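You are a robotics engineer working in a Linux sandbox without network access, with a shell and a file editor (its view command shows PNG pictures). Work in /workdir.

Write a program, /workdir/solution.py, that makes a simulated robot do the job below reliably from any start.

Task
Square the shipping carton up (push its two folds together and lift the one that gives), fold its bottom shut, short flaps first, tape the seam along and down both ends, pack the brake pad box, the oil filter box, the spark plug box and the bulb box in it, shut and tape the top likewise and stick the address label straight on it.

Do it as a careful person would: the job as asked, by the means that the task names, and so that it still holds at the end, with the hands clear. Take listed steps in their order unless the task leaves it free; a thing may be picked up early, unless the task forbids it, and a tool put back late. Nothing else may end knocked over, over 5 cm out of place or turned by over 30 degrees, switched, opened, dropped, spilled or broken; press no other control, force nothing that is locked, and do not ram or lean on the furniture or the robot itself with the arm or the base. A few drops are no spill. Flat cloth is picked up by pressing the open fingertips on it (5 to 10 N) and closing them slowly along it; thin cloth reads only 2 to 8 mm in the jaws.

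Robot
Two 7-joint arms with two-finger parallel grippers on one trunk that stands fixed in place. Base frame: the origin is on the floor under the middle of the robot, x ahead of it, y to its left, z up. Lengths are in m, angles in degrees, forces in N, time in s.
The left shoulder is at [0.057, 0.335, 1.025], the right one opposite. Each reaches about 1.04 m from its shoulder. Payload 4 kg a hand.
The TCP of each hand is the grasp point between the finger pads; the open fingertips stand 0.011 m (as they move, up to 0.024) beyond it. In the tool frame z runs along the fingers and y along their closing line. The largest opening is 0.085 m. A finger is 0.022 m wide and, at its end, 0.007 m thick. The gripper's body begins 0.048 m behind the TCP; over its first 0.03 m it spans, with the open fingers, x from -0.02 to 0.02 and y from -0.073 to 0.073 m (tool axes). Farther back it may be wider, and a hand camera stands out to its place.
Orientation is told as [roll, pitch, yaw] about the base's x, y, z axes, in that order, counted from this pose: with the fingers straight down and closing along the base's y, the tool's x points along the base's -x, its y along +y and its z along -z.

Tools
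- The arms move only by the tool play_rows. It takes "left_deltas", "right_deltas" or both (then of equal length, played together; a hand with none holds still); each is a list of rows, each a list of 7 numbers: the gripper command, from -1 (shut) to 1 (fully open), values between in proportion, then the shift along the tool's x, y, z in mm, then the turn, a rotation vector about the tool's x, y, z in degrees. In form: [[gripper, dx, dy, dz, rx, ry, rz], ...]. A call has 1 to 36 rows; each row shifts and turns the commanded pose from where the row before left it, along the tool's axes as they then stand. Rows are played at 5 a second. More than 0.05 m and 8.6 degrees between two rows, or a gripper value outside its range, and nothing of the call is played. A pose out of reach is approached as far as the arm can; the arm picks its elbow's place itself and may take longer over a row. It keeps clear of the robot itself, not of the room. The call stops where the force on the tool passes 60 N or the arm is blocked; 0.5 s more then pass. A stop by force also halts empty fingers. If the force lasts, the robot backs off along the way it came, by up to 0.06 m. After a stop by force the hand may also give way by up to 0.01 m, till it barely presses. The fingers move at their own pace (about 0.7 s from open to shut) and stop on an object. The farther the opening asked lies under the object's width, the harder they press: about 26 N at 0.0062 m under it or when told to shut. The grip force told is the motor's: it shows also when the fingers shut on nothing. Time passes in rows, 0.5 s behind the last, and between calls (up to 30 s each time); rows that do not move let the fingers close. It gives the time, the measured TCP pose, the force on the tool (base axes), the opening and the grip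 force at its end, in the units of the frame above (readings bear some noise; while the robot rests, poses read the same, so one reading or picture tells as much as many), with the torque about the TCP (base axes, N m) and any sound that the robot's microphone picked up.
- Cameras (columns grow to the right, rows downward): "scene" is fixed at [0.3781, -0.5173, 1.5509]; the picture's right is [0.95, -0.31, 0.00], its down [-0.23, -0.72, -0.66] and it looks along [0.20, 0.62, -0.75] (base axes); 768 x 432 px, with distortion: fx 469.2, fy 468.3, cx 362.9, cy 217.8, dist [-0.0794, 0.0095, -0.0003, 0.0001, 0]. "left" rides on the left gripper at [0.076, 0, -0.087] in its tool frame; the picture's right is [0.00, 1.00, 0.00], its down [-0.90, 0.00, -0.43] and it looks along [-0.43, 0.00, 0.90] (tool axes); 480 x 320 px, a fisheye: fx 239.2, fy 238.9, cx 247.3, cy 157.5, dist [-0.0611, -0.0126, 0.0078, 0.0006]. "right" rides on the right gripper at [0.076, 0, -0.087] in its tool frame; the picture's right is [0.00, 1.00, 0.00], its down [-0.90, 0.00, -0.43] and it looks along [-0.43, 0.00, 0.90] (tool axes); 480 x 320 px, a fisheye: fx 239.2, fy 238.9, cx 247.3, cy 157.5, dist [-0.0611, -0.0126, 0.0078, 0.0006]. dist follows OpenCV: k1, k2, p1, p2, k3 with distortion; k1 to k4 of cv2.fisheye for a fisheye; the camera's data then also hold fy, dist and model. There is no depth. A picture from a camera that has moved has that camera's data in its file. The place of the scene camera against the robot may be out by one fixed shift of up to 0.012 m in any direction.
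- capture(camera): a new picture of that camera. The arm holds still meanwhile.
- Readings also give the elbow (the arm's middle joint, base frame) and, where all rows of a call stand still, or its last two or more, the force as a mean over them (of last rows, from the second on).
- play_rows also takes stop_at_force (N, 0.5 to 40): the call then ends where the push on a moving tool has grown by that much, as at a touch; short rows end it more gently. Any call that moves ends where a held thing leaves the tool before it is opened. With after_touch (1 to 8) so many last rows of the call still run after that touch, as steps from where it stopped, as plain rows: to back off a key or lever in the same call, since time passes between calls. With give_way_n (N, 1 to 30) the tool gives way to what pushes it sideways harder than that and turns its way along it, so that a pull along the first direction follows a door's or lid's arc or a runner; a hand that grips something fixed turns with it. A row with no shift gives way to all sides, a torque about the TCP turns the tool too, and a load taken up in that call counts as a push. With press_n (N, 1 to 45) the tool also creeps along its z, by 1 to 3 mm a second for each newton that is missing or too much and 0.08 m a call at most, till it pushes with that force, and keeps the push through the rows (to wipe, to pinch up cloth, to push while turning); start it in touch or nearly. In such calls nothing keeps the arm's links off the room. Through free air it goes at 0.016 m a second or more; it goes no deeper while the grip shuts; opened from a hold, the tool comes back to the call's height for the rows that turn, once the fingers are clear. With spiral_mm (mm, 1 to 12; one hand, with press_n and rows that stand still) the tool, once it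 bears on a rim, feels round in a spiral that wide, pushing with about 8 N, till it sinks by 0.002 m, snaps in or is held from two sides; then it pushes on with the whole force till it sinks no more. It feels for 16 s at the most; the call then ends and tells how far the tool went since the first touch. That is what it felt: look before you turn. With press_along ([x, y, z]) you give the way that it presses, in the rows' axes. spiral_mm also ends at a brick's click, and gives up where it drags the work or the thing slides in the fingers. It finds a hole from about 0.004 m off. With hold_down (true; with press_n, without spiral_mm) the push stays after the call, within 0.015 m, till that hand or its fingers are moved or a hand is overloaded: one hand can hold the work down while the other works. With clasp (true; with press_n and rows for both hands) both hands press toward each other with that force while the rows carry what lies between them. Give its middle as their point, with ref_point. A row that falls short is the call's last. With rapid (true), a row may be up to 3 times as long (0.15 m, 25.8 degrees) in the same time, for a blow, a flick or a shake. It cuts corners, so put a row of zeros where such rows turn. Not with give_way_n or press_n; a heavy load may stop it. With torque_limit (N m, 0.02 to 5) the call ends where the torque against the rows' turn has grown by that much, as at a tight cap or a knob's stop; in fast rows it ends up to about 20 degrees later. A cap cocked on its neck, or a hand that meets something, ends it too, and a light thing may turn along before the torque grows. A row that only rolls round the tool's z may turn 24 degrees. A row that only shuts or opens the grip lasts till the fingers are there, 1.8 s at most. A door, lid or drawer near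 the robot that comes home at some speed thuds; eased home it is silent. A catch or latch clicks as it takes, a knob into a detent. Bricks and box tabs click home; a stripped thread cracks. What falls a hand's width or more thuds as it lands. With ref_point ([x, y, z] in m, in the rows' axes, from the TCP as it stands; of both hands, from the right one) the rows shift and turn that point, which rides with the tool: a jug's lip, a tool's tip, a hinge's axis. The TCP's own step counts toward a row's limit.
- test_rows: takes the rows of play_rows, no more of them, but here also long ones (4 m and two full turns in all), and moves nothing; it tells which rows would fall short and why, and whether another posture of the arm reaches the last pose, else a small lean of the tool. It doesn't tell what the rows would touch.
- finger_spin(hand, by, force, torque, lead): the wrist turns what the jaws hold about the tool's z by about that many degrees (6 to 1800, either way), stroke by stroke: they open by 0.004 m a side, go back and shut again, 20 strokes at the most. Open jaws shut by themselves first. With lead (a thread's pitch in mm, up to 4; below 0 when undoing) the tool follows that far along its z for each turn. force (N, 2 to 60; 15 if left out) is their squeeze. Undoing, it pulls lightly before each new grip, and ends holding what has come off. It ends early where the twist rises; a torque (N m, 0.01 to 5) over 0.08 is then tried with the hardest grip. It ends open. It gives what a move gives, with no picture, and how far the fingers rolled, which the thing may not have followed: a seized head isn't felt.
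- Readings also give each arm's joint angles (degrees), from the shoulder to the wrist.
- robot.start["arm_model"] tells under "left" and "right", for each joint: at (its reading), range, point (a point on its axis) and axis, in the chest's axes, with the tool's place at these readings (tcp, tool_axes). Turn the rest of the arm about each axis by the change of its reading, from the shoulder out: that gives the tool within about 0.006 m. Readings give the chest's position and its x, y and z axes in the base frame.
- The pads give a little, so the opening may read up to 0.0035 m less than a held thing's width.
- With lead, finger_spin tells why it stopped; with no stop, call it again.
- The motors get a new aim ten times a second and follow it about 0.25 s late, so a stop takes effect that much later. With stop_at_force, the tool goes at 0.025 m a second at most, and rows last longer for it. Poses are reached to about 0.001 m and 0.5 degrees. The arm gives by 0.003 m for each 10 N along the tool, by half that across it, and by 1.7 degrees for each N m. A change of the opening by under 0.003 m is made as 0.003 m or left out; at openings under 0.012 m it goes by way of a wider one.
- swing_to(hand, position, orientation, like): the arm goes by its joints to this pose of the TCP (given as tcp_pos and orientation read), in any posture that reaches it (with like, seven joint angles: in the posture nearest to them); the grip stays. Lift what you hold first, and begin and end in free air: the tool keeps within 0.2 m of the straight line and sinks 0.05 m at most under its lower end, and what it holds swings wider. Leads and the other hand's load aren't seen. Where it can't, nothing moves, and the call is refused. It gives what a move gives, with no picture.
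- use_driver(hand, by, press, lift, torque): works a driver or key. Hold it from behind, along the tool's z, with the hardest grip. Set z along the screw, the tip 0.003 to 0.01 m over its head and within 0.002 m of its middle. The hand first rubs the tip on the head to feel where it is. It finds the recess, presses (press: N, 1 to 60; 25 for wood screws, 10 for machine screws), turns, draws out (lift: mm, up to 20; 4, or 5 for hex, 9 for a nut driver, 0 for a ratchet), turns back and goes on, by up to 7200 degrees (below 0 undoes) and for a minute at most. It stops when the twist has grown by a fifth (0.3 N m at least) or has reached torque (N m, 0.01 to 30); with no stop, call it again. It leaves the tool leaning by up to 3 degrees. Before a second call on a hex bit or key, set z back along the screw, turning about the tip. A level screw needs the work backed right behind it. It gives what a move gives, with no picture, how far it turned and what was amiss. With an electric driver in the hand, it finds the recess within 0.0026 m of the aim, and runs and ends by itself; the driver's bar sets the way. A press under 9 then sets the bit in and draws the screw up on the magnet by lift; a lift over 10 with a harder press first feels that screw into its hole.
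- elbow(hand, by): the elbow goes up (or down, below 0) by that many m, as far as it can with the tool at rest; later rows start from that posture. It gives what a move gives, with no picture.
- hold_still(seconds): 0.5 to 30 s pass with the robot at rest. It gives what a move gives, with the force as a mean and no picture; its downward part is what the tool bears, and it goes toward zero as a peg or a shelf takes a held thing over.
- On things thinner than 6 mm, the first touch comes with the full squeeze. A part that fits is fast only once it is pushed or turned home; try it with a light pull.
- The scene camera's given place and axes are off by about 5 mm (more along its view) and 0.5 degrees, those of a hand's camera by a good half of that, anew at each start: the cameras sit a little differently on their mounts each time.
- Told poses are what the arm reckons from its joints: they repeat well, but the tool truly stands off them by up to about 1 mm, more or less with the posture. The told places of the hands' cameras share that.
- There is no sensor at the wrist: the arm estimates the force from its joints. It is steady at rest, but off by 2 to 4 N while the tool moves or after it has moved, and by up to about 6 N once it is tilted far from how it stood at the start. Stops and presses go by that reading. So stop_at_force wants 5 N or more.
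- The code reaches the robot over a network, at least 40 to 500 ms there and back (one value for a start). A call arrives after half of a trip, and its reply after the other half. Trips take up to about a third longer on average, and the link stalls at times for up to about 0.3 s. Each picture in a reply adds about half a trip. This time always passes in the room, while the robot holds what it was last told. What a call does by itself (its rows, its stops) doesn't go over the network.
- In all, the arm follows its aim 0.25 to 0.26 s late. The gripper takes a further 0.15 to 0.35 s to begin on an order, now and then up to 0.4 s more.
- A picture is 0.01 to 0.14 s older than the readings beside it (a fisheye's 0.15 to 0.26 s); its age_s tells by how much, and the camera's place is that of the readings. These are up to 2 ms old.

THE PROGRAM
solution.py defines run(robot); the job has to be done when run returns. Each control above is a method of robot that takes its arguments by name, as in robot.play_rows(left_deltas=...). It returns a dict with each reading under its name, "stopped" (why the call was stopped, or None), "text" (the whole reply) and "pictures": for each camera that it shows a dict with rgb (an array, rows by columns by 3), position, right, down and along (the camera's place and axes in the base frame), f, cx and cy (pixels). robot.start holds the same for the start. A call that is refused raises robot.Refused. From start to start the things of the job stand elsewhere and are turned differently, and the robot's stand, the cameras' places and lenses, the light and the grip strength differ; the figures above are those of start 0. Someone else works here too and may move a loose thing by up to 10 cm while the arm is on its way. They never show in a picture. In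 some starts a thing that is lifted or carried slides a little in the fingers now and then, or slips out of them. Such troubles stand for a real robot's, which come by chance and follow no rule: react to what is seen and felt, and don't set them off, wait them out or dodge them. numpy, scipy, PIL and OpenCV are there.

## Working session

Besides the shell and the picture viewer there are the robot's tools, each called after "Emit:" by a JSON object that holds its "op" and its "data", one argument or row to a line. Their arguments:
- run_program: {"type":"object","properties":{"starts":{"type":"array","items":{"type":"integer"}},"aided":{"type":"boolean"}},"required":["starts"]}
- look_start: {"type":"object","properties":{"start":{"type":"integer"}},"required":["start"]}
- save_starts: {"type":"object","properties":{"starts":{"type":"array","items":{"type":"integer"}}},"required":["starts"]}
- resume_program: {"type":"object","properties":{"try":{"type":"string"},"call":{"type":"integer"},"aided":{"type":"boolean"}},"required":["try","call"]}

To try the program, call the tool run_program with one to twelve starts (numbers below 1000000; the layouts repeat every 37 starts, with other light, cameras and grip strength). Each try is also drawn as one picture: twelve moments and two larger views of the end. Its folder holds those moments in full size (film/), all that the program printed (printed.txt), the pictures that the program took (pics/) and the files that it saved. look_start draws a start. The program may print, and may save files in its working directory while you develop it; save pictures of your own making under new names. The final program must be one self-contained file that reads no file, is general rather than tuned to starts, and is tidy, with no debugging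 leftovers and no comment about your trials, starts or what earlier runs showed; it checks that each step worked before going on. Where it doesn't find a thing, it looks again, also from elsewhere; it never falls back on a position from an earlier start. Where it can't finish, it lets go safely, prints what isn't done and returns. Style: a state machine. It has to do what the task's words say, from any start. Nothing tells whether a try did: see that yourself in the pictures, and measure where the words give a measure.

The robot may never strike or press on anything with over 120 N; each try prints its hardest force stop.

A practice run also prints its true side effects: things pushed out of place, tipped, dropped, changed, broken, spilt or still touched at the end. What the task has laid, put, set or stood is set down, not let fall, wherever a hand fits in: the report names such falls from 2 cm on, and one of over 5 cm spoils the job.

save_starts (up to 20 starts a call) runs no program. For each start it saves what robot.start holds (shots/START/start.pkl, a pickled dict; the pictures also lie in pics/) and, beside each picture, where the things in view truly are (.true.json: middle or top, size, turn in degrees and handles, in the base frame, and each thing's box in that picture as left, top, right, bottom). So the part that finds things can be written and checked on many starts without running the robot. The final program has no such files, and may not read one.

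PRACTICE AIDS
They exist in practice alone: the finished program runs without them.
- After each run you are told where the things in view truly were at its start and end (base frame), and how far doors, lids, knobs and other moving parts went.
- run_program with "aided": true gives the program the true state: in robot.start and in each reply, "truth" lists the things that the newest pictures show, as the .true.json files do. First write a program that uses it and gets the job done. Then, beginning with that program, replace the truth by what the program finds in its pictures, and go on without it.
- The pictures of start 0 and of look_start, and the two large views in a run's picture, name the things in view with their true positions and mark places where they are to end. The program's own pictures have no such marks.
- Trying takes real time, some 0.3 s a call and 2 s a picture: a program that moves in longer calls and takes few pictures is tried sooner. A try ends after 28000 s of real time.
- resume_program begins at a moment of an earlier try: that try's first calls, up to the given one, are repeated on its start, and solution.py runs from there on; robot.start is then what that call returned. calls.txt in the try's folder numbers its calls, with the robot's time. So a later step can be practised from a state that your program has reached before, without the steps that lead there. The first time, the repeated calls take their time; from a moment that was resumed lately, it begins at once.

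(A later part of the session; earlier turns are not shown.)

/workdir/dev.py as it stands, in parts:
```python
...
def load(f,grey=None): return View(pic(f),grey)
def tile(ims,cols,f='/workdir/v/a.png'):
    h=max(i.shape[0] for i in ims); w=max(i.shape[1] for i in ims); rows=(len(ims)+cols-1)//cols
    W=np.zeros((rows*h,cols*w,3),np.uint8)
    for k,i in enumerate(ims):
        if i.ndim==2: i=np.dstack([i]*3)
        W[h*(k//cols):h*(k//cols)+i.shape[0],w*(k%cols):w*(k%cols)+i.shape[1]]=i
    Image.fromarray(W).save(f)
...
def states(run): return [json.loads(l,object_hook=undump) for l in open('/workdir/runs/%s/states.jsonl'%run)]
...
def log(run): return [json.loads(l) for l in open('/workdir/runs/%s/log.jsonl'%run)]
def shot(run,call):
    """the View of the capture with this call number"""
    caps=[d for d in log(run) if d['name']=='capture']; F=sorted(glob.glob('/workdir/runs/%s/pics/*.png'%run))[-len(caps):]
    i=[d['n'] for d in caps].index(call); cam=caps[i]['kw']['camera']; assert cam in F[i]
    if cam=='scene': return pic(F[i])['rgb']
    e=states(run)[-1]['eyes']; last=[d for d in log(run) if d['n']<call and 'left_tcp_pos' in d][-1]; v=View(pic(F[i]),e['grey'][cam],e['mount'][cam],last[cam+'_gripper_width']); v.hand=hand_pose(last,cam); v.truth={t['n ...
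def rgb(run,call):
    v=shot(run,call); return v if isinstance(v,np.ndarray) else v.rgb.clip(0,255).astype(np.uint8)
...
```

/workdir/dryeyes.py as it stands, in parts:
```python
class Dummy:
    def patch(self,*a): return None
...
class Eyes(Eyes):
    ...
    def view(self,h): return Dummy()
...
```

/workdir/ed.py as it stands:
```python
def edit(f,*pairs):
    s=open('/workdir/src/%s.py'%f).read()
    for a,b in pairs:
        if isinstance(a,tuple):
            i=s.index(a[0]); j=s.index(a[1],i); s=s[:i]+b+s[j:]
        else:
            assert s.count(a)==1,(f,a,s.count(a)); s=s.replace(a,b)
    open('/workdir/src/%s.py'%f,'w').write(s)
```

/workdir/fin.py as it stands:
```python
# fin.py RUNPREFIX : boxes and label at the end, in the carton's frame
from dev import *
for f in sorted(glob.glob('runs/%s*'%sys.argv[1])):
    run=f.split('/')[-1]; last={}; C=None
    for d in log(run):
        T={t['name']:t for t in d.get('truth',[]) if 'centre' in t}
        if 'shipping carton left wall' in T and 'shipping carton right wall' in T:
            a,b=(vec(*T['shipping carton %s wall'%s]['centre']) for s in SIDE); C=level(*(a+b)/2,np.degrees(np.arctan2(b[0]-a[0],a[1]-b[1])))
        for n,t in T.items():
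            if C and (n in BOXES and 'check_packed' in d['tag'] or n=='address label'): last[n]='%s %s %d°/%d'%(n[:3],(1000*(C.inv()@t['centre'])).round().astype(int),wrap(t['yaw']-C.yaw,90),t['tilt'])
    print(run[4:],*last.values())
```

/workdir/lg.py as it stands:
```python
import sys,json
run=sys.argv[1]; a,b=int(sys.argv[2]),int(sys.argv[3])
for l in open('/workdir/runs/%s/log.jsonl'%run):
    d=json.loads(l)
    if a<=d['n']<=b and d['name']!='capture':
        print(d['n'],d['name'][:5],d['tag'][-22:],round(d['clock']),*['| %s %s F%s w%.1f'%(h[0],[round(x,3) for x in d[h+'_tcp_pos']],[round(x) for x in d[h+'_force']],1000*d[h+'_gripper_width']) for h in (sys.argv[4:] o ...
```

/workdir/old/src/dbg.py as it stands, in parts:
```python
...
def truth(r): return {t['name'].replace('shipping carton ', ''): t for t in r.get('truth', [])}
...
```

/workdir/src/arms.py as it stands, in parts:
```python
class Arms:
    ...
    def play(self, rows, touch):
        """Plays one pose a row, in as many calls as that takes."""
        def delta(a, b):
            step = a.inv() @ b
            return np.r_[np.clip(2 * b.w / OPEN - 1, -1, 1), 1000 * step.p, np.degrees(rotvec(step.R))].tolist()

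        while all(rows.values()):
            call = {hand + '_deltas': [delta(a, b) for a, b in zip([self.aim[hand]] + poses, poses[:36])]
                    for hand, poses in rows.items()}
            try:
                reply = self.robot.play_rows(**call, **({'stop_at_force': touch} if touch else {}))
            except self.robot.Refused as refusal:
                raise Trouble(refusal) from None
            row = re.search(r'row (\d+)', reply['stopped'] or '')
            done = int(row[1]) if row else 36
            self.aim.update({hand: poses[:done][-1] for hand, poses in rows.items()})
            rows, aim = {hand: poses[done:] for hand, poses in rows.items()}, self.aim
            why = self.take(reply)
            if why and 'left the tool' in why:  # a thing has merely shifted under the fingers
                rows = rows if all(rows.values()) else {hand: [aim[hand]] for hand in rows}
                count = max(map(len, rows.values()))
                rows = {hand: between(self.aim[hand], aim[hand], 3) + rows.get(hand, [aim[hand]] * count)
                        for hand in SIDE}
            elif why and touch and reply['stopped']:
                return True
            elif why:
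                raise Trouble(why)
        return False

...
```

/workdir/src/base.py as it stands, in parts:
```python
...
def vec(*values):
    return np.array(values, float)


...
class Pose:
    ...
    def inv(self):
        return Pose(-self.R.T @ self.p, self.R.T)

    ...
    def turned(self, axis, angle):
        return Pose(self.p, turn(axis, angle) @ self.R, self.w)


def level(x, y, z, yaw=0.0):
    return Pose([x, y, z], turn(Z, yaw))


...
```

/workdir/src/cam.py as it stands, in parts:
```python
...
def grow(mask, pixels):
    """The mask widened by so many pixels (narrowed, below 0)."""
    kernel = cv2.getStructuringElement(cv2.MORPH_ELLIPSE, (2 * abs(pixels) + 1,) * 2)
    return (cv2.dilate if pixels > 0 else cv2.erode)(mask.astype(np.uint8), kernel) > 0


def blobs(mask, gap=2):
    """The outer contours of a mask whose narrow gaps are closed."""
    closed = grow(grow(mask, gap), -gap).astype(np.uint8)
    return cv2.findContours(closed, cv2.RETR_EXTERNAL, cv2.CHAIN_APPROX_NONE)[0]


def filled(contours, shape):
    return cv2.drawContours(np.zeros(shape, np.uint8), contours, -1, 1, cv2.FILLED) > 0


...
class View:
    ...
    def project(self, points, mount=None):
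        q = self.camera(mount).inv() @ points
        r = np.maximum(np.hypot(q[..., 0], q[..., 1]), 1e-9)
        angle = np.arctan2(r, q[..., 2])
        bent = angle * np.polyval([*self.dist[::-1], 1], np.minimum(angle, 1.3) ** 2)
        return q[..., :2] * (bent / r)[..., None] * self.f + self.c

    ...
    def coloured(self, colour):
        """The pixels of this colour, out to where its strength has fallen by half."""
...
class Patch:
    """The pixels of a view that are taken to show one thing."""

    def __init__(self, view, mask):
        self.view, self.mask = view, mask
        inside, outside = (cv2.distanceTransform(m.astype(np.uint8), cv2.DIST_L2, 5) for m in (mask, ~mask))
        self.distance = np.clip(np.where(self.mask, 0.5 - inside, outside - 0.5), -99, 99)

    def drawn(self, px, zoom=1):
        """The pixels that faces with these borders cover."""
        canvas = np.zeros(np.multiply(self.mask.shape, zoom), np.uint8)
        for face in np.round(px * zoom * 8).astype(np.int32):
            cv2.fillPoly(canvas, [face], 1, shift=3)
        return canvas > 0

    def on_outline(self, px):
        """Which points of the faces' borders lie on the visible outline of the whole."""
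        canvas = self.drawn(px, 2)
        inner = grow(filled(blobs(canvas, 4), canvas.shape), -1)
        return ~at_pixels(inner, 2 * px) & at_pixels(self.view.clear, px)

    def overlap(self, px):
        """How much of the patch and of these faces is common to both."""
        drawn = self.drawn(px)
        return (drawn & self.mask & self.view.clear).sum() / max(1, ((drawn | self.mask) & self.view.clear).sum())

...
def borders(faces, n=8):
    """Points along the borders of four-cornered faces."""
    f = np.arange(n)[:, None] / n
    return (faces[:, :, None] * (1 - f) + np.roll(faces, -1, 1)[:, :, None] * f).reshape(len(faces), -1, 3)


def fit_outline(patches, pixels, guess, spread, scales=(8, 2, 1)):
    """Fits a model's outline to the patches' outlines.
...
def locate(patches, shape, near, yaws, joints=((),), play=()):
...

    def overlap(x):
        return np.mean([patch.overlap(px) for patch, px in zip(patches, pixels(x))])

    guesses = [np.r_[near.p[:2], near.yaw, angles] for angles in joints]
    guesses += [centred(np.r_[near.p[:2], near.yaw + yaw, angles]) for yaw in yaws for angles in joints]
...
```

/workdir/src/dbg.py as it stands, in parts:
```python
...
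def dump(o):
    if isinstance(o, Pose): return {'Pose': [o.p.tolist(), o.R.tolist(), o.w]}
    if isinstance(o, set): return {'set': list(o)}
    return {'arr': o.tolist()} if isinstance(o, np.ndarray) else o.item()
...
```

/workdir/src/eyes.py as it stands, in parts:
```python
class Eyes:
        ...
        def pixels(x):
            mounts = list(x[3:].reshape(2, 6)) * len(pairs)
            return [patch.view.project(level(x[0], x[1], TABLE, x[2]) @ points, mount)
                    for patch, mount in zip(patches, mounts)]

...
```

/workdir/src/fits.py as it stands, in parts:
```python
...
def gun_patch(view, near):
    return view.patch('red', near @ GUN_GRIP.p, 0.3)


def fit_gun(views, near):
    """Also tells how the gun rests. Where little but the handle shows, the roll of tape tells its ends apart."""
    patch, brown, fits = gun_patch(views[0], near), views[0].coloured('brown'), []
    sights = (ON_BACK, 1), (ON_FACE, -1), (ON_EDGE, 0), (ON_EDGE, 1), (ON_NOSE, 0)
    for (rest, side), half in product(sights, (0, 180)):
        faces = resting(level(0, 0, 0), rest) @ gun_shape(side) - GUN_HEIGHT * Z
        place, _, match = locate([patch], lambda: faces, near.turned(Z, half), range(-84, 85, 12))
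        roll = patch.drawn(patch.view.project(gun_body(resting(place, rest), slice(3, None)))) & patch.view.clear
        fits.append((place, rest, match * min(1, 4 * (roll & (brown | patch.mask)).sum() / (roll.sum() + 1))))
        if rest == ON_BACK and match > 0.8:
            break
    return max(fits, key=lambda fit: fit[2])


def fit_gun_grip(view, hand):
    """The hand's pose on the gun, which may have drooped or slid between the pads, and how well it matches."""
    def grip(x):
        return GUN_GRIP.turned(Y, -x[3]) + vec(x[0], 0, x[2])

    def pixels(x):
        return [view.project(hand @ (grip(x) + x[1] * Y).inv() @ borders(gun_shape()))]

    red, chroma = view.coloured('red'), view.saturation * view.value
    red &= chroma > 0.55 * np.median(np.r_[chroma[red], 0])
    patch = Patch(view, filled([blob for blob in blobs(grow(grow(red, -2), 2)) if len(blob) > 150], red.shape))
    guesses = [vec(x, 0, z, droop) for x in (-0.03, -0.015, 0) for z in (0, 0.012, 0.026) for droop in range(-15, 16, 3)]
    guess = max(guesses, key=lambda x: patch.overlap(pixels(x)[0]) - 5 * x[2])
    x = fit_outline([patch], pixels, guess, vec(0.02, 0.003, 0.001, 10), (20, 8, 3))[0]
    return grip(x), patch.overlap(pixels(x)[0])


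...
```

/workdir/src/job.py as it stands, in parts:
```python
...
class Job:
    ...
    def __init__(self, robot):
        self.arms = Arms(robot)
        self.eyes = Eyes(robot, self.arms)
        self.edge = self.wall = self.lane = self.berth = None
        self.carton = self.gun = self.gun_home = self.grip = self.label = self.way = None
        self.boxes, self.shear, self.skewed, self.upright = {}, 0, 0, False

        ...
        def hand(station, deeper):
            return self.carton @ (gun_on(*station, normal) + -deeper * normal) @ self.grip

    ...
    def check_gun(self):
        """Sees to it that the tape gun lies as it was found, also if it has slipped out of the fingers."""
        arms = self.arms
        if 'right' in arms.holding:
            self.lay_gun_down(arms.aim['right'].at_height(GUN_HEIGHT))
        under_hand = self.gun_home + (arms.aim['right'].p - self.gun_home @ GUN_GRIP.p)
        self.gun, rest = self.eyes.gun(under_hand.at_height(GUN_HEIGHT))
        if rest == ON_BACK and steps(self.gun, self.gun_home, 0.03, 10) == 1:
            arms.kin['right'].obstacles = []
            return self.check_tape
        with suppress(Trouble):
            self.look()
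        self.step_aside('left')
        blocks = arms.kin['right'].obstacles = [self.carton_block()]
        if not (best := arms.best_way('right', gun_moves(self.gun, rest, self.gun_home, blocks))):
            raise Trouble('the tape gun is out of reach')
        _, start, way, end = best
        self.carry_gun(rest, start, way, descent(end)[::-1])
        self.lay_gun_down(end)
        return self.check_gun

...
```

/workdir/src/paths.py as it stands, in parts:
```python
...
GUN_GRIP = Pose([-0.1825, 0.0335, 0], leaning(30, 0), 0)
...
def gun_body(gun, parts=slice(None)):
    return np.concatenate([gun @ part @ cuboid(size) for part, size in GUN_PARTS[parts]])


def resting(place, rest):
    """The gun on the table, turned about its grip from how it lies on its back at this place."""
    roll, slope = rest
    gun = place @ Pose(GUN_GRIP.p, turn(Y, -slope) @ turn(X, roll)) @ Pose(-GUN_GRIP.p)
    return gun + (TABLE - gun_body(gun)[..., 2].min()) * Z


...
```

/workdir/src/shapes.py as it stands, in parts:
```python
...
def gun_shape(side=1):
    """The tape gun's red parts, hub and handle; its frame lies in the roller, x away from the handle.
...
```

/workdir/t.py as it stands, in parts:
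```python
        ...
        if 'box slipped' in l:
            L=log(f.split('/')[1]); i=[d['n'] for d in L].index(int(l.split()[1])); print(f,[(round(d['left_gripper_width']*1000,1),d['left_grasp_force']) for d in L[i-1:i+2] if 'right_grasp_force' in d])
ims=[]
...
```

View /workdir/v/a.png

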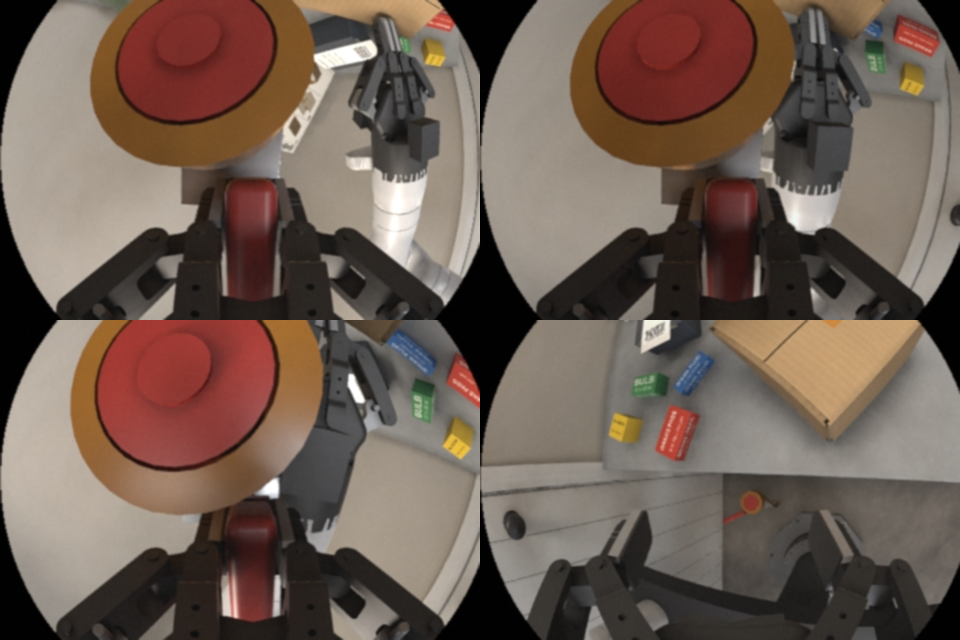

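```bash
cd /workdir && cat dev.py | head -60; grep -h "  grip " runs/0[67]*/out.txt | awk '{for(i=1;i<=NF;i++) if($i=="droop") print $(i+2)}' | sort | uniq -c | head -40
```

```text
for _f in ('base','kin','cam','shapes'): exec(open('/workdir/src/%s.py'%_f).read())
import pickle, json, glob, sys, time
from PIL import Image
np.set_printoptions(precision=4,suppress=True,linewidth=170)
def pic(f):
    d=json.load(open(f.replace('.png','.json'))); d['rgb']=np.array(Image.open(f).convert('RGB')); return d
def load(f,grey=None): return View(pic(f),grey)
def tile(ims,cols,f='/workdir/v/a.png'):
    h=max(i.shape[0] for i in ims); w=max(i.shape[1] for i in ims); rows=(len(ims)+cols-1)//cols
    W=np.zeros((rows*h,cols*w,3),np.uint8)
    for k,i in enumerate(ims):
        if i.ndim==2: i=np.dstack([i]*3)
        W[h*(k//cols):h*(k//cols)+i.shape[0],w*(k%cols):w*(k%cols)+i.shape[1]]=i
    Image.fromarray(W).save(f)
def truths(n):
    T={}
    for f in glob.glob('/workdir/shots/%d/pics/*.true.json'%n):
        for t in json.load(open(f))['things']: T[t['name']]=t
    return T
def overlay(patch,pts):
    im=np.clip(patch.view.rgb,0,255).astype(np.uint8); im[patch.mask&~grow(patch.mask,-1)]=(255,0,255)
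    px=patch.view.project(pts)
    for p in px[patch.on_outline(px)]: cv2.circle(im,tuple(np.round(p).astype(int).tolist()),1,(0,255,255),-1)
    return im
def flat_true(T):
    t=T['shipping carton back wall']; yaw=np.degrees(np.arctan2(-t['axis'][1],-t['axis'][0]))
    if 0:
        d=vec(*T['shipping carton left wall']['centre'])-t['pivot']; yaw=np.degrees(np.arctan2(-d[0],d[1]))
    return level(*t['centre'][:2],TABLE,yaw)@Pose([0.0007,0.075,0])
for _f in ('paths','grips','fits'): exec(open('/workdir/src/%s.py'%_f).read())
def undump(d): return Pose(*d['Pose']) if 'Pose' in d else np.array(d['arr']) if 'arr' in d else d
import functools
@functools.lru_cache(4)
def states(run): return [json.loads(l,object_hook=undump) for l in open('/workdir/runs/%s/states.jsonl'%run)]
import functools
@functools.lru_cache(4)
def log(run): return [json.loads(l) for l in open('/workdir/runs/%s/log.jsonl'%run)]
def shot(run,call):
    """the View of the capture with this call number"""
    caps=[d for d in log(run) if d['name']=='capture']; F=sorted(glob.glob('/workdir/runs/%s/pics/*.png'%run))[-len(caps):]
    i=[d['n'] for d in caps].index(call); cam=caps[i]['kw']['camera']; assert cam in F[i]
    if cam=='scene': return pic(F[i])['rgb']
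    e=states(run)[-1]['eyes']; last=[d for d in log(run) if d['n']<call and 'left_tcp_pos' in d][-1]; v=View(pic(F[i]),e['grey'][cam],e['mount'][cam],last[cam+'_gripper_width']); v.hand=hand_pose(last,cam); v.truth={t['name']:t for t in caps[i].get('truth',[])}; return v
def rgb(run,call):
    v=shot(run,call); return v if isinstance(v,np.ndarray) else v.rgb.clip(0,255).astype(np.uint8)
def hand_pose(d,h): return Pose(d[h+'_tcp_pos'],Rot.from_euler('xyz',d[h+'_orientation'],degrees=True).as_matrix()@FINGERS_DOWN)
      1 0.0
      1 0.01
      1 0.02
      1 0.28
      1 0.67
      2 0.68
      3 0.69
      2 0.7
      3 0.71
      6 0.72
     10 0.73
     15 0.74
     21 0.75
     18 0.76
     12 0.77
     24 0.78
     14 0.79
     13 0.8
     22 0.81
     44 0.82
     61 0.83
     67 0.84
     82 0.85
     97 0.86
     76 0.87
    100 0.88
     95 0.89
    125 0.9
    201 0.91
    214 0.92
    163 0.93
     90 0.94
     32 0.95
      9 0.96
      4 0.97
```

```bash
cd /workdir && cat > t21.py <<'E'
# collect grip views with truth
from dev import *
D=[]
for f in sorted(glob.glob('runs/06[4-9]*')+glob.glob('runs/07*')):
    run=f.split('/')[-1]
    if not glob.glob(f+'/out.txt'): continue
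    for l in open(f+'/out.txt'):
        m=re.match(r'\s+grip (\d+) (\[.*\]) droop (\S+) (\S+) roller err x (\S+) z (\S+)',l)
        if m: D.append((run,int(m[1]),m[2],float(m[3]),float(m[4]),float(m[5]),float(m[6])))
pickle.dump(D,open('t21.pkl','wb')); print(len(D))
E=np.array([d[5:] for d in D]); print(np.percentile(E,[0.5,5,50,95,99.5],axis=0).T)
for d in D:
    if abs(d[5])>6 or abs(d[6])>8: print(d)
E
python3 t21.py
```

```text
1167
[[-3.   -2.    0.    2.    2.  ]
 [-2.17 -1.    2.    4.    6.  ]]
('067_start47', 148, '[-427.4    0.    -6.7]', 59.7, 0.01, -330.0, 161.0)
('067_start47', 149, '[-67.5   0.   40.2]', 16.1, 0.72, 24.0, 17.0)
('067_start56', 354, '[16.4  0.  64.4]', -48.8, 0.67, 2.0, -74.0)
('074_start112', 110, '[10.   0.  51.2]', -37.2, 0.68, -1.0, -59.0)
```

```bash
cd /workdir && cat > t22.py <<'E'
from dev import *
import dev
_fo=fit_outline; ims=[]
def fo(patches,pixels,guess,spread,scales):
    r=_fo(patches,pixels,guess,spread,scales); p=patches[0]
    print(guess,p.overlap(pixels(guess)[0]).round(2),'->',r[0],p.overlap(pixels(r[0])[0]).round(2))
    im=p.view.rgb.clip(0,255).astype(np.uint8); im[p.mask&~grow(p.mask,-1)]=(255,0,255); im[~p.view.clear]//=2
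    for x,c in ((guess,(0,255,255)),(r[0],(255,255,0))):
        px=pixels(x)[0]
        for q in px[p.on_outline(px)]: cv2.circle(im,tuple(np.round(q).astype(int).tolist()),1,c,-1)
    ims.append(im); return r
dev.fit_outline=fo
for run,n in (('074_start112',110),('067_start56',354),('074_start112',108),('067_start47',149)):
    v=shot(run,n); fit_gun_grip(v,v.hand)
tile(ims,2)
E
python3 t22.py
```

```text
[0. 0. 0. 0.] 0.79 -> [  0.01     0.0012   0.0512 -37.218 ] 0.68Traceback (most recent call last):
  File "/workdir/t22.py", line 14, in <module>
    v=shot(run,n); fit_gun_grip(v,v.hand)
  File "/workdir/dev.py", line 41, in shot
    i=[d['n'] for d in caps].index(call); cam=caps[i]['kw']['camera']; assert cam in F[i]
                                                                                     ~^^^
IndexError: list index out of range
```

View /workdir/v/a.png

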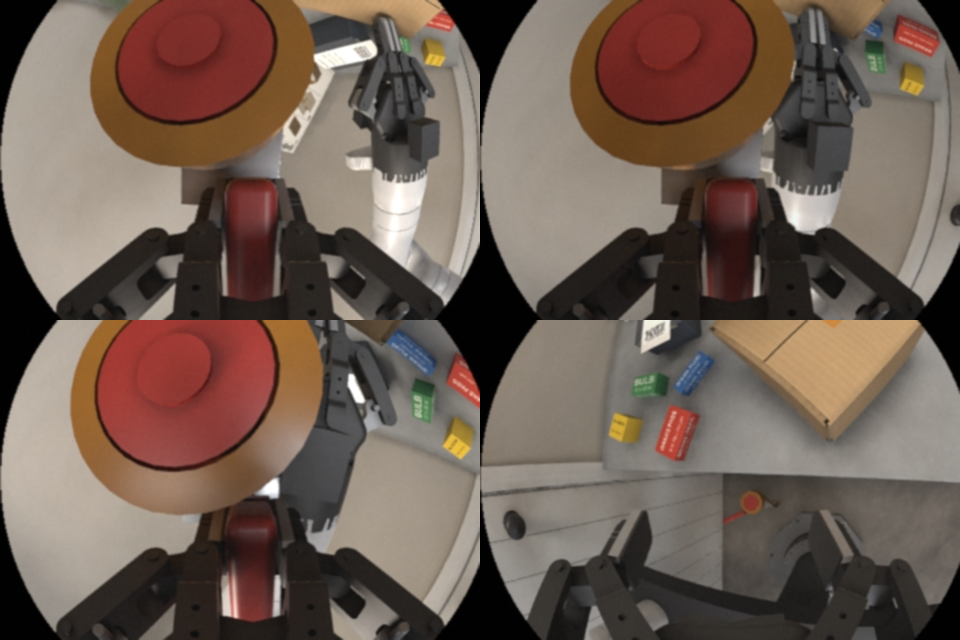

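```bash
cd /workdir && for d in runs/06[7-9]* runs/07*; do echo -n "$(basename $d | cut -c1-3):$(ls $d/pics/*.png 2>/dev/null | wc -l) "; done; echo; sed -i "s/for run,n in .*/for run,n in (('074_start112',110),('074_start112',108)):/" t22.py; python3 t22.py
```

```text
067:0 067:0 067:0 067:0 067:0 067:0 067:0 067:0 067:0 067:0 067:0 067:0 068:0 068:0 068:0 068:0 068:0 068:0 069:91 069:62 069:120 069:154 069:93 069:106 070:87 070:66 070:65 070:99 070:53 070:80 071:77 071:91 071:53 071:92 071:74 072:90 072:79 072:62 072:74 073:131 073:158 073:127 073:126 073:126 073:127 073:127 073:133 073:128 073:131 073:135 073:133 074:87 074:132 074:127 074:131 074:127 074:128 074:126 074:123 074:129 074:131 074:127 074:126 
[0. 0. 0. 0.] 0.79 -> [  0.01     0.0012   0.0512 -37.218 ] 0.68
[0. 0. 0. 0.] 0.87 -> [ 0.0014  0.0013 -0.0002  0.6673] 0.92
```

View /workdir/v/a.png

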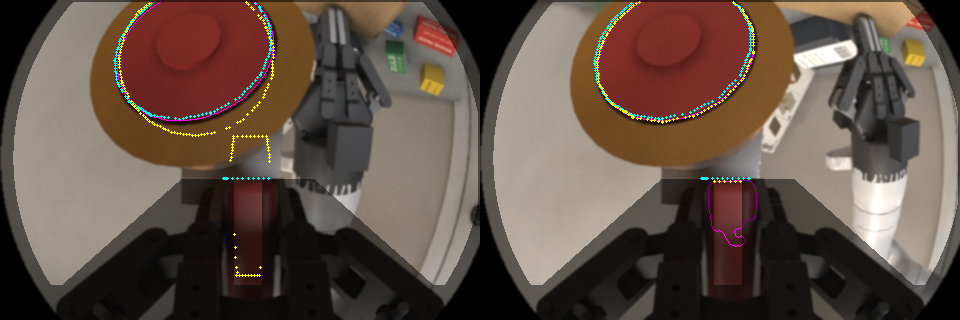

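```bash
cd /workdir && python3 - <<'E'
from ed import *
edit('cam',("""    def __init__(self, view, mask):
        self.view, self.mask = view, mask""","""    def __init__(self, view, mask, pull=99):
        self.view, self.mask = view, mask"""),("outside - 0.5), -99, 99)","outside - 0.5), -pull, pull)"),
('"""The pixels of a view that are taken to show one thing."""','"""The pixels of a view that are taken to show one thing. Their outline draws a model\'s from pull pixels away."""'))
edit('fits',("""    patch = Patch(view, filled([blob for blob in blobs(grow(grow(red, -2), 2)) if len(blob) > 150], red.shape))
""","""    patch = Patch(view, filled([blob for blob in blobs(grow(grow(red, -2), 2)) if len(blob) > 100], red.shape), pull=22)
"""),("""    x = fit_outline([patch], pixels, guess, vec(0.02, 0.003, 0.001, 10), (20, 8, 3))[0]
    return grip(x), patch.overlap(pixels(x)[0])
""","""    fitted = fit_outline([patch], pixels, guess, vec(0.02, 0.003, 0.001, 10), (10, 5, 3))[0]
    x = fitted if overlap(fitted) > overlap(guess) - 0.02 else guess
    return grip(x), overlap(x)
"""),("key=lambda x: patch.overlap(pixels(x)[0]) - 5 * x[2])","key=lambda x: overlap(x) - 5 * x[2])"),
("""    red, chroma = view.coloured('red')""","""    def overlap(x):
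        return patch.overlap(pixels(x)[0])

    red, chroma = view.coloured('red')"""))
E
cat > t23.py <<'E'
import os; os.environ['OMP_NUM_THREADS']='1'
from dev import *
D=[d for d in pickle.load(open('t21.pkl','rb')) if d[0]>='069'][int(sys.argv[1])::2]; E=[]
for d in D:
    v=shot(d[0],d[1]); g,m=fit_gun_grip(v,v.hand); t=v.truth['red tape gun']
    I = (v.hand @ g.inv()).inv(); c, h = I @ t['centre'], I @ t['handles'][0]; e=(1000 * (c[0] + 0.1395), 1000 * (c[2] + 1.49 * (c[2] - h[2])),m); E.append(e)
    if abs(e[0])>4 or abs(e[1])>6 or m<0.72: print(d,np.round(e,2))
print(len(E),np.percentile(E,[0,1,5,50,95,99,100],axis=0).T.round(2))
E
(timeout 560 python3 t23.py 0 > d1.txt 2>&1 & timeout 560 python3 t23.py 1 > d2.txt 2>&1; wait; cat d1.txt d2.txt)
```

```text
('073_start103', 126, '[ 0.6  0.  -2.5]', 2.9, 0.76, 1.0, 7.0) [1.32 6.63 0.76]
('073_start107', 376, '[-3.1  0.  -2.8]', 5.6, 0.76, 0.0, 5.0) [0.43 6.02 0.82]
('074_start120', 127, '[-0.3  0.  -5. ]', 3.7, 0.78, 2.0, 7.0) [1.74 6.77 0.78]
242 [[-2.49 -2.47 -1.66 -0.11  1.52  2.05  2.63]
 [-2.62 -1.3  -0.46  2.22  5.23  5.99  6.77]
 [ 0.74  0.76  0.78  0.9   0.94  0.94  0.95]]
('073_start103', 128, '[ 0.2  0.  -1.1]', 1.9, 0.72, 1.0, 5.0) [1.12 6.07 0.74]
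('073_start111', 129, '[-1.3  0.  -1.3]', 1.8, 0.73, -1.0, 5.0) [-0.37  6.27  0.77]
242 [[-3.12 -2.69 -1.82 -0.09  1.41  2.1   2.44]
 [-1.92 -1.59 -0.58  2.04  4.78  5.72  6.27]
 [ 0.72  0.74  0.77  0.9   0.93  0.94  0.95]]
```

```bash
cd /workdir && python3 - <<'E'
from ed import *
edit('fits',("""    guesses = [vec(x, 0, z, droop) for x in (-0.03, -0.015, 0) for z in (0, 0.012, 0.026) for droop in range(-15, 16, 3)]
""","""    guesses = np.array(list(product(np.linspace(-0.048, 0, 5), [0], (0, 0.012, 0.026), range(-15, 19, 3))))
"""))
E
cat > t24.py <<'E'
import os; os.environ['OMP_NUM_THREADS']='1'
from dev import *
for f in sorted(glob.glob('runs/069*')+glob.glob('runs/07[012]*')+['runs/074_start112']):
    run=f.split('/')[-1]; seen=set(); out=[]
    for l in open(f+'/out.txt'):
        m=re.match(r'\s+see (\d+) tape gun (\[.*?\]) \[\s*(\S+)\s+(\S+)\] (\S+)',l)
        if not m or float(m[5])<0.5: continue
        rest=(int(float(m[3])),int(float(m[4]))); p=eval(m[2]); key=(rest,round(p[3]/15))
        if key in seen: continue
        seen.add(key); v=shot(run,int(m[1])); place=level(*p); patch=gun_patch(v,place); brown=v.coloured('brown')
        roll = patch.drawn(v.project(gun_body(resting(place, rest), slice(3, None)))) & v.clear
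        out.append('%d%s:%.2f/%.2f'%(rest[0],'n'*(rest[1]<0),(roll&(brown|patch.mask)).sum()/(roll.sum()+1),(roll&brown&~patch.mask).sum()/((roll&~patch.mask).sum()+1)))
    print(run,*out)
E
cat > t25.py <<'E'
import os; os.environ['OMP_NUM_THREADS']='1'
from dev import *
v=shot('074_start112',108); rng=np.random.default_rng(0); P=Patch(v,v.clear); E=[]; t=time.time()
for i in range(40):
    x=vec(rng.uniform(-0.05,0.005),0,rng.choice([0,0,rng.uniform(0,0.02)]),rng.uniform(-12,18)); g=GUN_GRIP.turned(Y,-x[3])+vec(x[0],0,x[2])
    sh=gun_shape(); sh=sh[:-6] if i%2 else sh
    m=P.drawn(v.project(v.hand@g.inv()@borders(sh))); v.hue[:]=4; v.value[:]=1; v.saturation=(m*0.7).astype(np.float32)
    s,mt=fit_gun_grip(v,v.hand); e=1000*(s.inv().p-g.inv().p); E.append(np.linalg.norm(e))
    if E[-1]>5: print(i%2,x,e.round(),round(mt,2))
print(np.median(E),(time.time()-t)/40)
E
(timeout 560 python3 t24.py > d1.txt 2>&1 & timeout 560 python3 t25.py > d2.txt 2>&1; wait; cat d1.txt d2.txt)
```

```text
069_start1
069_start13
069_start17
069_start32
069_start36
069_start9
070_start1
070_start13
070_start17
070_start32
070_start36
070_start9
071_start13 0:0.95/0.91 -90:0.64/0.64 -90:0.74/0.74 0:0.94/0.90 0:0.94/0.90 -180:0.50/0.44 -180:0.36/0.28 -180:0.38/0.29
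071_start17 0:0.95/0.90 -90:0.63/0.63 -90n:0.42/0.28 -180:0.67/0.67 0:0.95/0.90 0:0.95/0.90 0:0.95/0.90
071_start32 0:0.88/0.77 -90:0.60/0.60 -90:0.76/0.76
071_start36 0:0.90/0.81 -90:0.75/0.75 -90:0.73/0.73
071_start9 0:0.94/0.89 0:0.95/0.90 -90:0.76/0.76
072_start13 0:0.96/0.91 -90:0.64/0.64 -90:0.76/0.76 0:0.94/0.90 0:0.94/0.90
072_start27 0:0.94/0.89 0:0.95/0.90 -180:0.51/0.44 -180:0.35/0.26 -90:0.65/0.65 0:0.94/0.89
072_start32 0:0.91/0.83 0:0.93/0.87 -90:0.45/0.45 -90:0.70/0.67 -90:0.82/0.82
072_start36 0:0.93/0.88 0:0.94/0.89 0:0.94/0.89 -90:0.66/0.66 -90:0.84/0.84 -90:0.71/0.71 0:0.94/0.90
074_start112 0:0.95/0.91 -90n:0.33/0.00 -90n:0.33/0.00 -90n:0.36/0.00
1 [ -0.0498   0.       0.0171 -10.9924] [-18.   0.  28.] 0.15
1 [ -0.0335   0.       0.0085 -11.1504] [-5.  0.  6.] 0.41
1 [-0.0426  0.      0.0144  3.7606] [-7.  0.  4.] 0.38
1 [-0.0303  0.      0.0114 -2.3439] [-4.  0.  3.] 0.5
1 [-0.0468  0.      0.     -7.4916] [-4.  0. 12.] 0.09
1.3284283757081674 0.12775914072990419
```

```bash
cd /workdir && python3 - <<'E'
from ed import *
edit('fits',("""        roll = patch.drawn(patch.view.project(gun_body(resting(place, rest), slice(3, None)))) & patch.view.clear
        fits.append((place, rest, match * min(1, 4 * (roll & (brown | patch.mask)).sum() / (roll.sum() + 1))))
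""","""        roll = patch.drawn(patch.view.project(gun_body(resting(place, rest), slice(3, None))))
        roll &= patch.view.clear & ~patch.mask
        fits.append((place, rest, match * min(1, 6 * (roll & brown).sum() / (roll.sum() + 1))))
"""))
from dev import *
for run in ('074_start113','074_start115','073_start110','073_start108','074_start114','074_start116'):
    L=[d for d in log(run) if 'left_gripper_width' in d]
    for a,b in zip(L,L[1:]):
        if re.search(r'take_box:159[34]$',a['tag']) and re.search(r'take_box:1594$',b['tag']) and a['tag']!=b['tag']:
            print(run[4:],a['n'],'w%.1f F%.0f ->'%(1000*a['left_gripper_width'],a['left_grasp_force']),'w%.1f F%.0f z%.3f'%(1000*b['left_gripper_width'],b['left_grasp_force'],b['left_tcp_pos'][2]),(b['stopped'] or '')[:20],b.get('heard') or '')
E
```

```text
start113 205 w51.4 F17 -> w51.4 F17 z0.982  
start113 229 w51.1 F14 -> w51.1 F14 z1.000  
start113 251 w25.5 F15 -> w21.8 F0 z0.894 stopped in row 7 (le 
start113 267 w25.5 F16 -> w25.5 F16 z0.985  
start113 287 w41.1 F13 -> w41.1 F13 z0.992  
start115 205 w51.6 F10 -> w51.6 F10 z0.982  
start115 229 w51.3 F9 -> w51.3 F9 z1.001  
start115 251 w25.5 F11 -> w22.9 F0 z0.851 stopped in row 5 (le 
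start115 267 w25.5 F10 -> w25.5 F9 z0.985  
start115 287 w41.5 F9 -> w41.5 F9 z0.992  
start110 194 w51.2 F8 -> w51.2 F8 z1.001  
start110 218 w25.6 F9 -> w22.0 F0 z0.860 stopped in row 5 (le 
start110 236 w25.6 F11 -> w25.6 F10 z0.984  
start110 258 w51.6 F10 -> w51.6 F10 z0.982  
start110 294 w41.6 F8 -> w41.6 F8 z0.992  
start108 200 w25.5 F7 -> w25.5 F8 z0.983  
start108 224 w51.2 F8 -> w51.2 F8 z0.998  
start108 246 w41.5 F8 -> w41.5 F8 z0.989  
start108 266 w51.5 F8 -> w48.5 F0 z0.980 stopped in row 10 (l thud
start108 280 w51.5 F8 -> w51.5 F8 z0.982  
start114 208 w52.0 F9 -> w52.0 F9 z0.983  
start114 233 w51.6 F8 -> w51.6 F7 z1.000  
start114 255 w25.6 F8 -> w25.6 F8 z0.985  
start114 275 w41.6 F8 -> w41.6 F7 z0.991  
start116 205 w52.0 F8 -> w51.6 F8 z0.982  
start116 229 w51.6 F7 -> w51.6 F7 z1.000  
start116 251 w25.6 F8 -> w25.6 F8 z0.984  
start116 271 w41.6 F7 -> w41.6 F7 z0.990  
```

```bash
cd /workdir && grep -H "slipped out" runs/*/printed.txt | sed 's/runs\///; s/\/printed.txt//; s/ slipped out of the fingers//' | sort -u | awk -F: '{print $1, $2, $3}' | column -c 200; ls -d runs/* | wc -l
```

```text
193bash: column: command not found
```

```bash
cd /workdir && grep -H "slipped out" runs/*/printed.txt | sed 's/runs\///; s/\/printed.txt//; s/ slipped out of the fingers//; s/_start/_/' | sort -u | tr '\n' ';'; echo; grep -l "# check_packed" runs/*/out.txt | wc -l; grep -l "# put_gun_back" runs/*/out.txt | wc -l; python3 lg.py 074_start121 358 364 right; sed -n '/TROUBLE 362/,/# check_tape/p' runs/074_start121/out.txt | cut -c1-150
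```

```text
053_11:put_gun_back: the tape gun;055_17:the tape gun;059_16:take_gun: the tape gun;059_16:tape: the tape gun;062_11:take_box: the spark plug box;062_27:take_gun: the tape gun;062_35:take_box: the spark plug box;064_29:take_gun: the tape gun;066_27:pack_box: the spark plug box;067_39:put_gun_back: the tape gun;067_39:take_gun: the tape gun;067_50:put_gun_back: the tape gun;068_40:take_gun: the tape gun;068_47:take_box: the spark plug box;068_50:pack_box: the spark plug box;071_17:check_gun: the tape gun;071_32:check_gun: the tape gun;071_36:check_gun: the tape gun;073_108:take_box: the brake pad box;073_110:take_box: the spark plug box;074_112:tape: the tape gun;074_113:take_box: the spark plug box;074_115:take_box: the spark plug box;074_121:put_gun_back: the tape gun;
82
126
358 play_ e:1801/leave_seam:1519 792 | r [0.418, 0.115, 0.924] F[1, -1, -5] w22.0 
359 play_ e:1801/leave_seam:1519 795 | r [0.418, 0.115, 0.924] F[1, 0, -5] w22.0 
360 play_ eam:1521/lead_gun:1339 802 | r [0.782, -0.206, 1.092] F[0, -1, -3] w22.0 snap
362 play_ 1801/put_gun_back:1531 809 | r [0.609, -0.399, 0.82] F[1, 0, -1] w0.0 
363 play_ work:1724/recover:1693 810 | r [0.609, -0.399, 0.82] F[0, 0, 0] w0.0 
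364 play_ work:1724/recover:1693 813 | r [0.592, -0.4, 1.051] F[1, 0, -1] w0.0 
TROUBLE 362 the tape gun slipped out of the fingers [('put_gun_back', 1531), ('move', 336), ('play', 355)]
# put_gun_back call 364 t 813.4
# check_gun call 364 t 813.4
   see 366 tape gun [0.8062, -0.4488, 0.769, -10.8163] [0. 0.] 0.89 | true ([0.678, -0.372, 0.769], -11.0, 0, [[0.583, -0.371, 0.769]])
   see 368 tape gun [0.807, -0.4483, 0.769, -10.45] [0. 0.] 0.9 | true ([0.678, -0.372, 0.769], -11.0, 0, [[0.583, -0.371, 0.769]])
   see 371 carton [0.6183, -0.0637, 0.79, 48.3033] [85.59 90.38 88.12 90.13] 0.96 | true [0.6185, -0.0615, 0.79] 49.0 Kbf=90 Ktf=90.3 ftf=90.3 lbf=89.
   astray 376 0.0
# check_gun call 383 t 849.0
   see 385 tape gun [0.7872, -0.4324, 0.769, 7.3258] [0. 0.] 0.9 | true ([0.641, -0.399, 0.769], 6.0, 0, [[0.55, -0.426, 0.769]])
   see 387 tape gun [0.7871, -0.434, 0.769, 6.8374] [0. 0.] 0.9 | true ([0.641, -0.399, 0.769], 6.0, 0, [[0.55, -0.426, 0.769]])
# check_tape call 387 t 853.2
```

```bash
cd /workdir && for r in 066_start27 068_start50; do grep -A7 "TROUBLE.*spark plug box slipped" runs/$r/out.txt | cut -c1-170; n=$(grep "TROUBLE.*spark plug box slipped" runs/$r/out.txt | head -1 | cut -d' ' -f2); python3 lg.py $r $((n-1)) $((n+1)) left; python3 fin.py $r; cat runs/$r/printed.txt | tail -3 | cut -c1-200; done
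```

```text
TROUBLE 307 the spark plug box slipped out of the fingers [('pack_box', 1512), ('move', 323), ('play', 345)]
# pack_box call 309 t 748.3
# check_packed call 309 t 748.3
# take_box call 312 t 752.2
   see 315 carton [0.5051, -0.0306, 0.79, -0.5781] [2.29 2.51 0.62 1.86] 0.94 | true [0.5055, -0.031, 0.79] -0.8 Ktf=1.1 lbf=89.9 lw=89.8 rbf=89.9
   see 318 spark plug box [0.5341, 0.1815, 0.753, 96.5693] [0.08 0.03 0.03] 0.9 | true ([0.535, 0.181, 0.753], -84.0, 0, '')
   see 320 spark plug box [0.5359, 0.182, 0.753, 95.8861] [0.08 0.03 0.03] 0.95 | true ([0.535, 0.181, 0.753], -84.0, 0, '')
   astray 324 0.0
306 play_ ate:1697/take_box:1493 743 | l [0.545, 0.218, 0.985] F[-1, -4, -2] w25.5 
307 play_ ate:1697/pack_box:1512 745 | l [0.531, 0.137, 0.984] F[-1, -3, -1] w22.8 thud
308 play_ work:1620/recover:1595 747 | l [0.531, 0.134, 1.05] F[0, -3, 0] w22.8 
start27 add [41 -2 50] 0°/0 bra [ 27  57 -28] 0°/0 oil [-35 -15 -20] 0°/4 spa [-41  58 -30] 0°/0 bul [ 33 -66 -24] 0°/0
pack_box: the spark plug box slipped out of the fingers
TROUBLE 277 the spark plug box slipped out of the fingers [('pack_box', 1542), ('move', 326), ('play', 345)]
# pack_box call 279 t 620.6
# check_packed call 279 t 620.6
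# take_box call 282 t 623.5
   see 285 carton [0.5573, 0.0132, 0.79, -0.6881] [1.69 2.   0.68 1.34] 0.95 | true [0.558, 0.014, 0.79] -0.5 Ktf=1 lbf=89.9 lw=89.9 rbf=89.9
   see 288 spark plug box [0.5915, 0.2294, 0.753, 71.8022] [0.08 0.03 0.03] 0.88 | true ([0.593, 0.229, 0.753], -108.0, 0, '')
   see 290 spark plug box [0.5931, 0.2292, 0.753, 71.6457] [0.08 0.03 0.03] 0.96 | true ([0.593, 0.229, 0.753], -108.0, 0, '')
   astray 293 0.0
--
TROUBLE 297 the spark plug box slipped out of the fingers [('pack_box', 1542), ('move', 326), ('play', 345)]
# pack_box call 299 t 654.9
# check_packed call 299 t 654.9
# take_box call 302 t 657.3
   see 305 carton [0.5572, 0.0132, 0.79, -0.6718] [1.59 2.01 0.48 1.3 ] 0.95 | true [0.558, 0.014, 0.79] -0.5 Ktf=1 lbf=89.9 lw=89.9 rbf=89.9
   see 308 spark plug box [0.5822, 0.197, 0.753, -140.063] [0.08 0.03 0.03] 0.94 | true ([0.582, 0.196, 0.753], -141.0, 0, '')
   see 310 spark plug box [0.5824, 0.1966, 0.753, -140.9835] [0.08 0.03 0.03] 0.96 | true ([0.582, 0.196, 0.753], -141.0, 0, '')
   astray 313 0.0
276 play_ ate:1718/take_box:1521 616 | l [0.598, 0.249, 0.984] F[0, 1, 0] w25.6 
277 play_ ate:1718/pack_box:1542 618 | l [0.592, 0.215, 0.984] F[1, -1, 0] w22.8 thud
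278 play_ work:1641/recover:1614 619 | l [0.593, 0.217, 1.05] F[1, 0, 0] w22.8 
start50 add [39 -6 50] 0°/0 bra [ 27  56 -28] 0°/0 oil [-29 -16 -20] 1°/5 spa [-40  58 -30] 0°/0 bul [ 32 -68 -24] 0°/0
pack_box: the spark plug box slipped out of the fingers
pack_box: the spark plug box slipped out of the fingers
```

```bash
cd /workdir && python3 - <<'E'
from dev import *
out=[]
for f in sorted(glob.glob('runs/06[2-9]*')+glob.glob('runs/07[34]*')):
    run=f.split('/')[-1]
    try: L=[d for d in log(run) if 'left_gripper_width' in d]; S=states(run)
    except Exception: continue
    for d in L:
        if 'pack_box' in d['tag'] and d['kw'].get('stop_at_force') and d['stopped']:
            s=[s for s in S if s['call']<d['n']][-1]
            try: z=s['job']['way'][-1].p[2]
            except Exception: continue
            out.append('%s %s dz%.0f'%(run.replace('start',''),s['arms']['holding'].get('left','')[:4],1000*(d['left_tcp_pos'][2]-z)))
print('; '.join(out))
E
```

```text
062_24 oil  dz5; 062_30 oil  dz4; 063_35 bulb dz11; 067_39 oil  dz4; 067_39 brak dz3; 067_45 oil  dz5; 073_110 oil  dz5; 074_115 brak dz2; 074_121 bulb dz6; 074_123 bulb dz6
```

```bash
cd /workdir && ls && cat mk.py && wc src/*.py
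```

```text
crop.py
d1.txt
d2.txt
d3.txt
dev.py
dry.py
dryeyes.py
e1.py
ed.py
ends.py
exp
fin.py
geo.py
gl.py
gl2.sh
gl3.py
gunlog.py
last.sh
layouts.json
lg.py
mk.py
mk.sh
mont.py
old
pics
rep.py
runs
shots
solution.py
src
start0
t.py
t1.py
t10.pkl
t10.py
t11.py
t12.py
t13.py
t14.py
t15.py
t16.py
t17.py
t18.py
t19.py
t2.py
t20.py
t21.pkl
t21.py
t22.py
t23.py
t24.py
t25.py
t3.py
t4.py
t5.py
t6.py
t7.py
t8.py
t9.py
tbox.py
things.py
tl.py
v
x.py
x_drop.py
# mk.py [stop=STATE] [from=RUN:CALL] : builds the development solution.py
import sys,json,glob
a=dict(x.split('=') for x in sys.argv[1:])
s=''.join(open('src/%s.py'%f).read() for f in 'base kin arms paths grips cam shapes fits eyes job dbg'.split())
r='None'
if 'from' in a:
    run,call=a['from'].split(':'); L=[l for l in open(glob.glob('runs/%s/**/states.jsonl'%run,recursive=True)[0]) if json.loads(l)['call']==int(call)]
    r='json.loads(%r, object_hook=undump)'%L[-1]
s+='STOP = %r\nRESUME = %s\n'%(a.get('stop'),r)
if 'extra' in a: s+=open(a['extra']).read()
open('solution.py','w').write(s); compile(s,'solution.py','exec')
  143   848  7471 src/arms.py
  171   752  5149 src/base.py
  212  1287 10579 src/cam.py
   87   705  5733 src/dbg.py
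  108   607  5393 src/eyes.py
  136   859  6688 src/fits.py
   66   604  3843 src/grips.py
  509  2646 25945 src/job.py
  111   749  5622 src/kin.py
    1   199  1648 src/model.py
  222  1688 10967 src/paths.py
   56   391  2588 src/shapes.py
 1822 11335 91626 total
```

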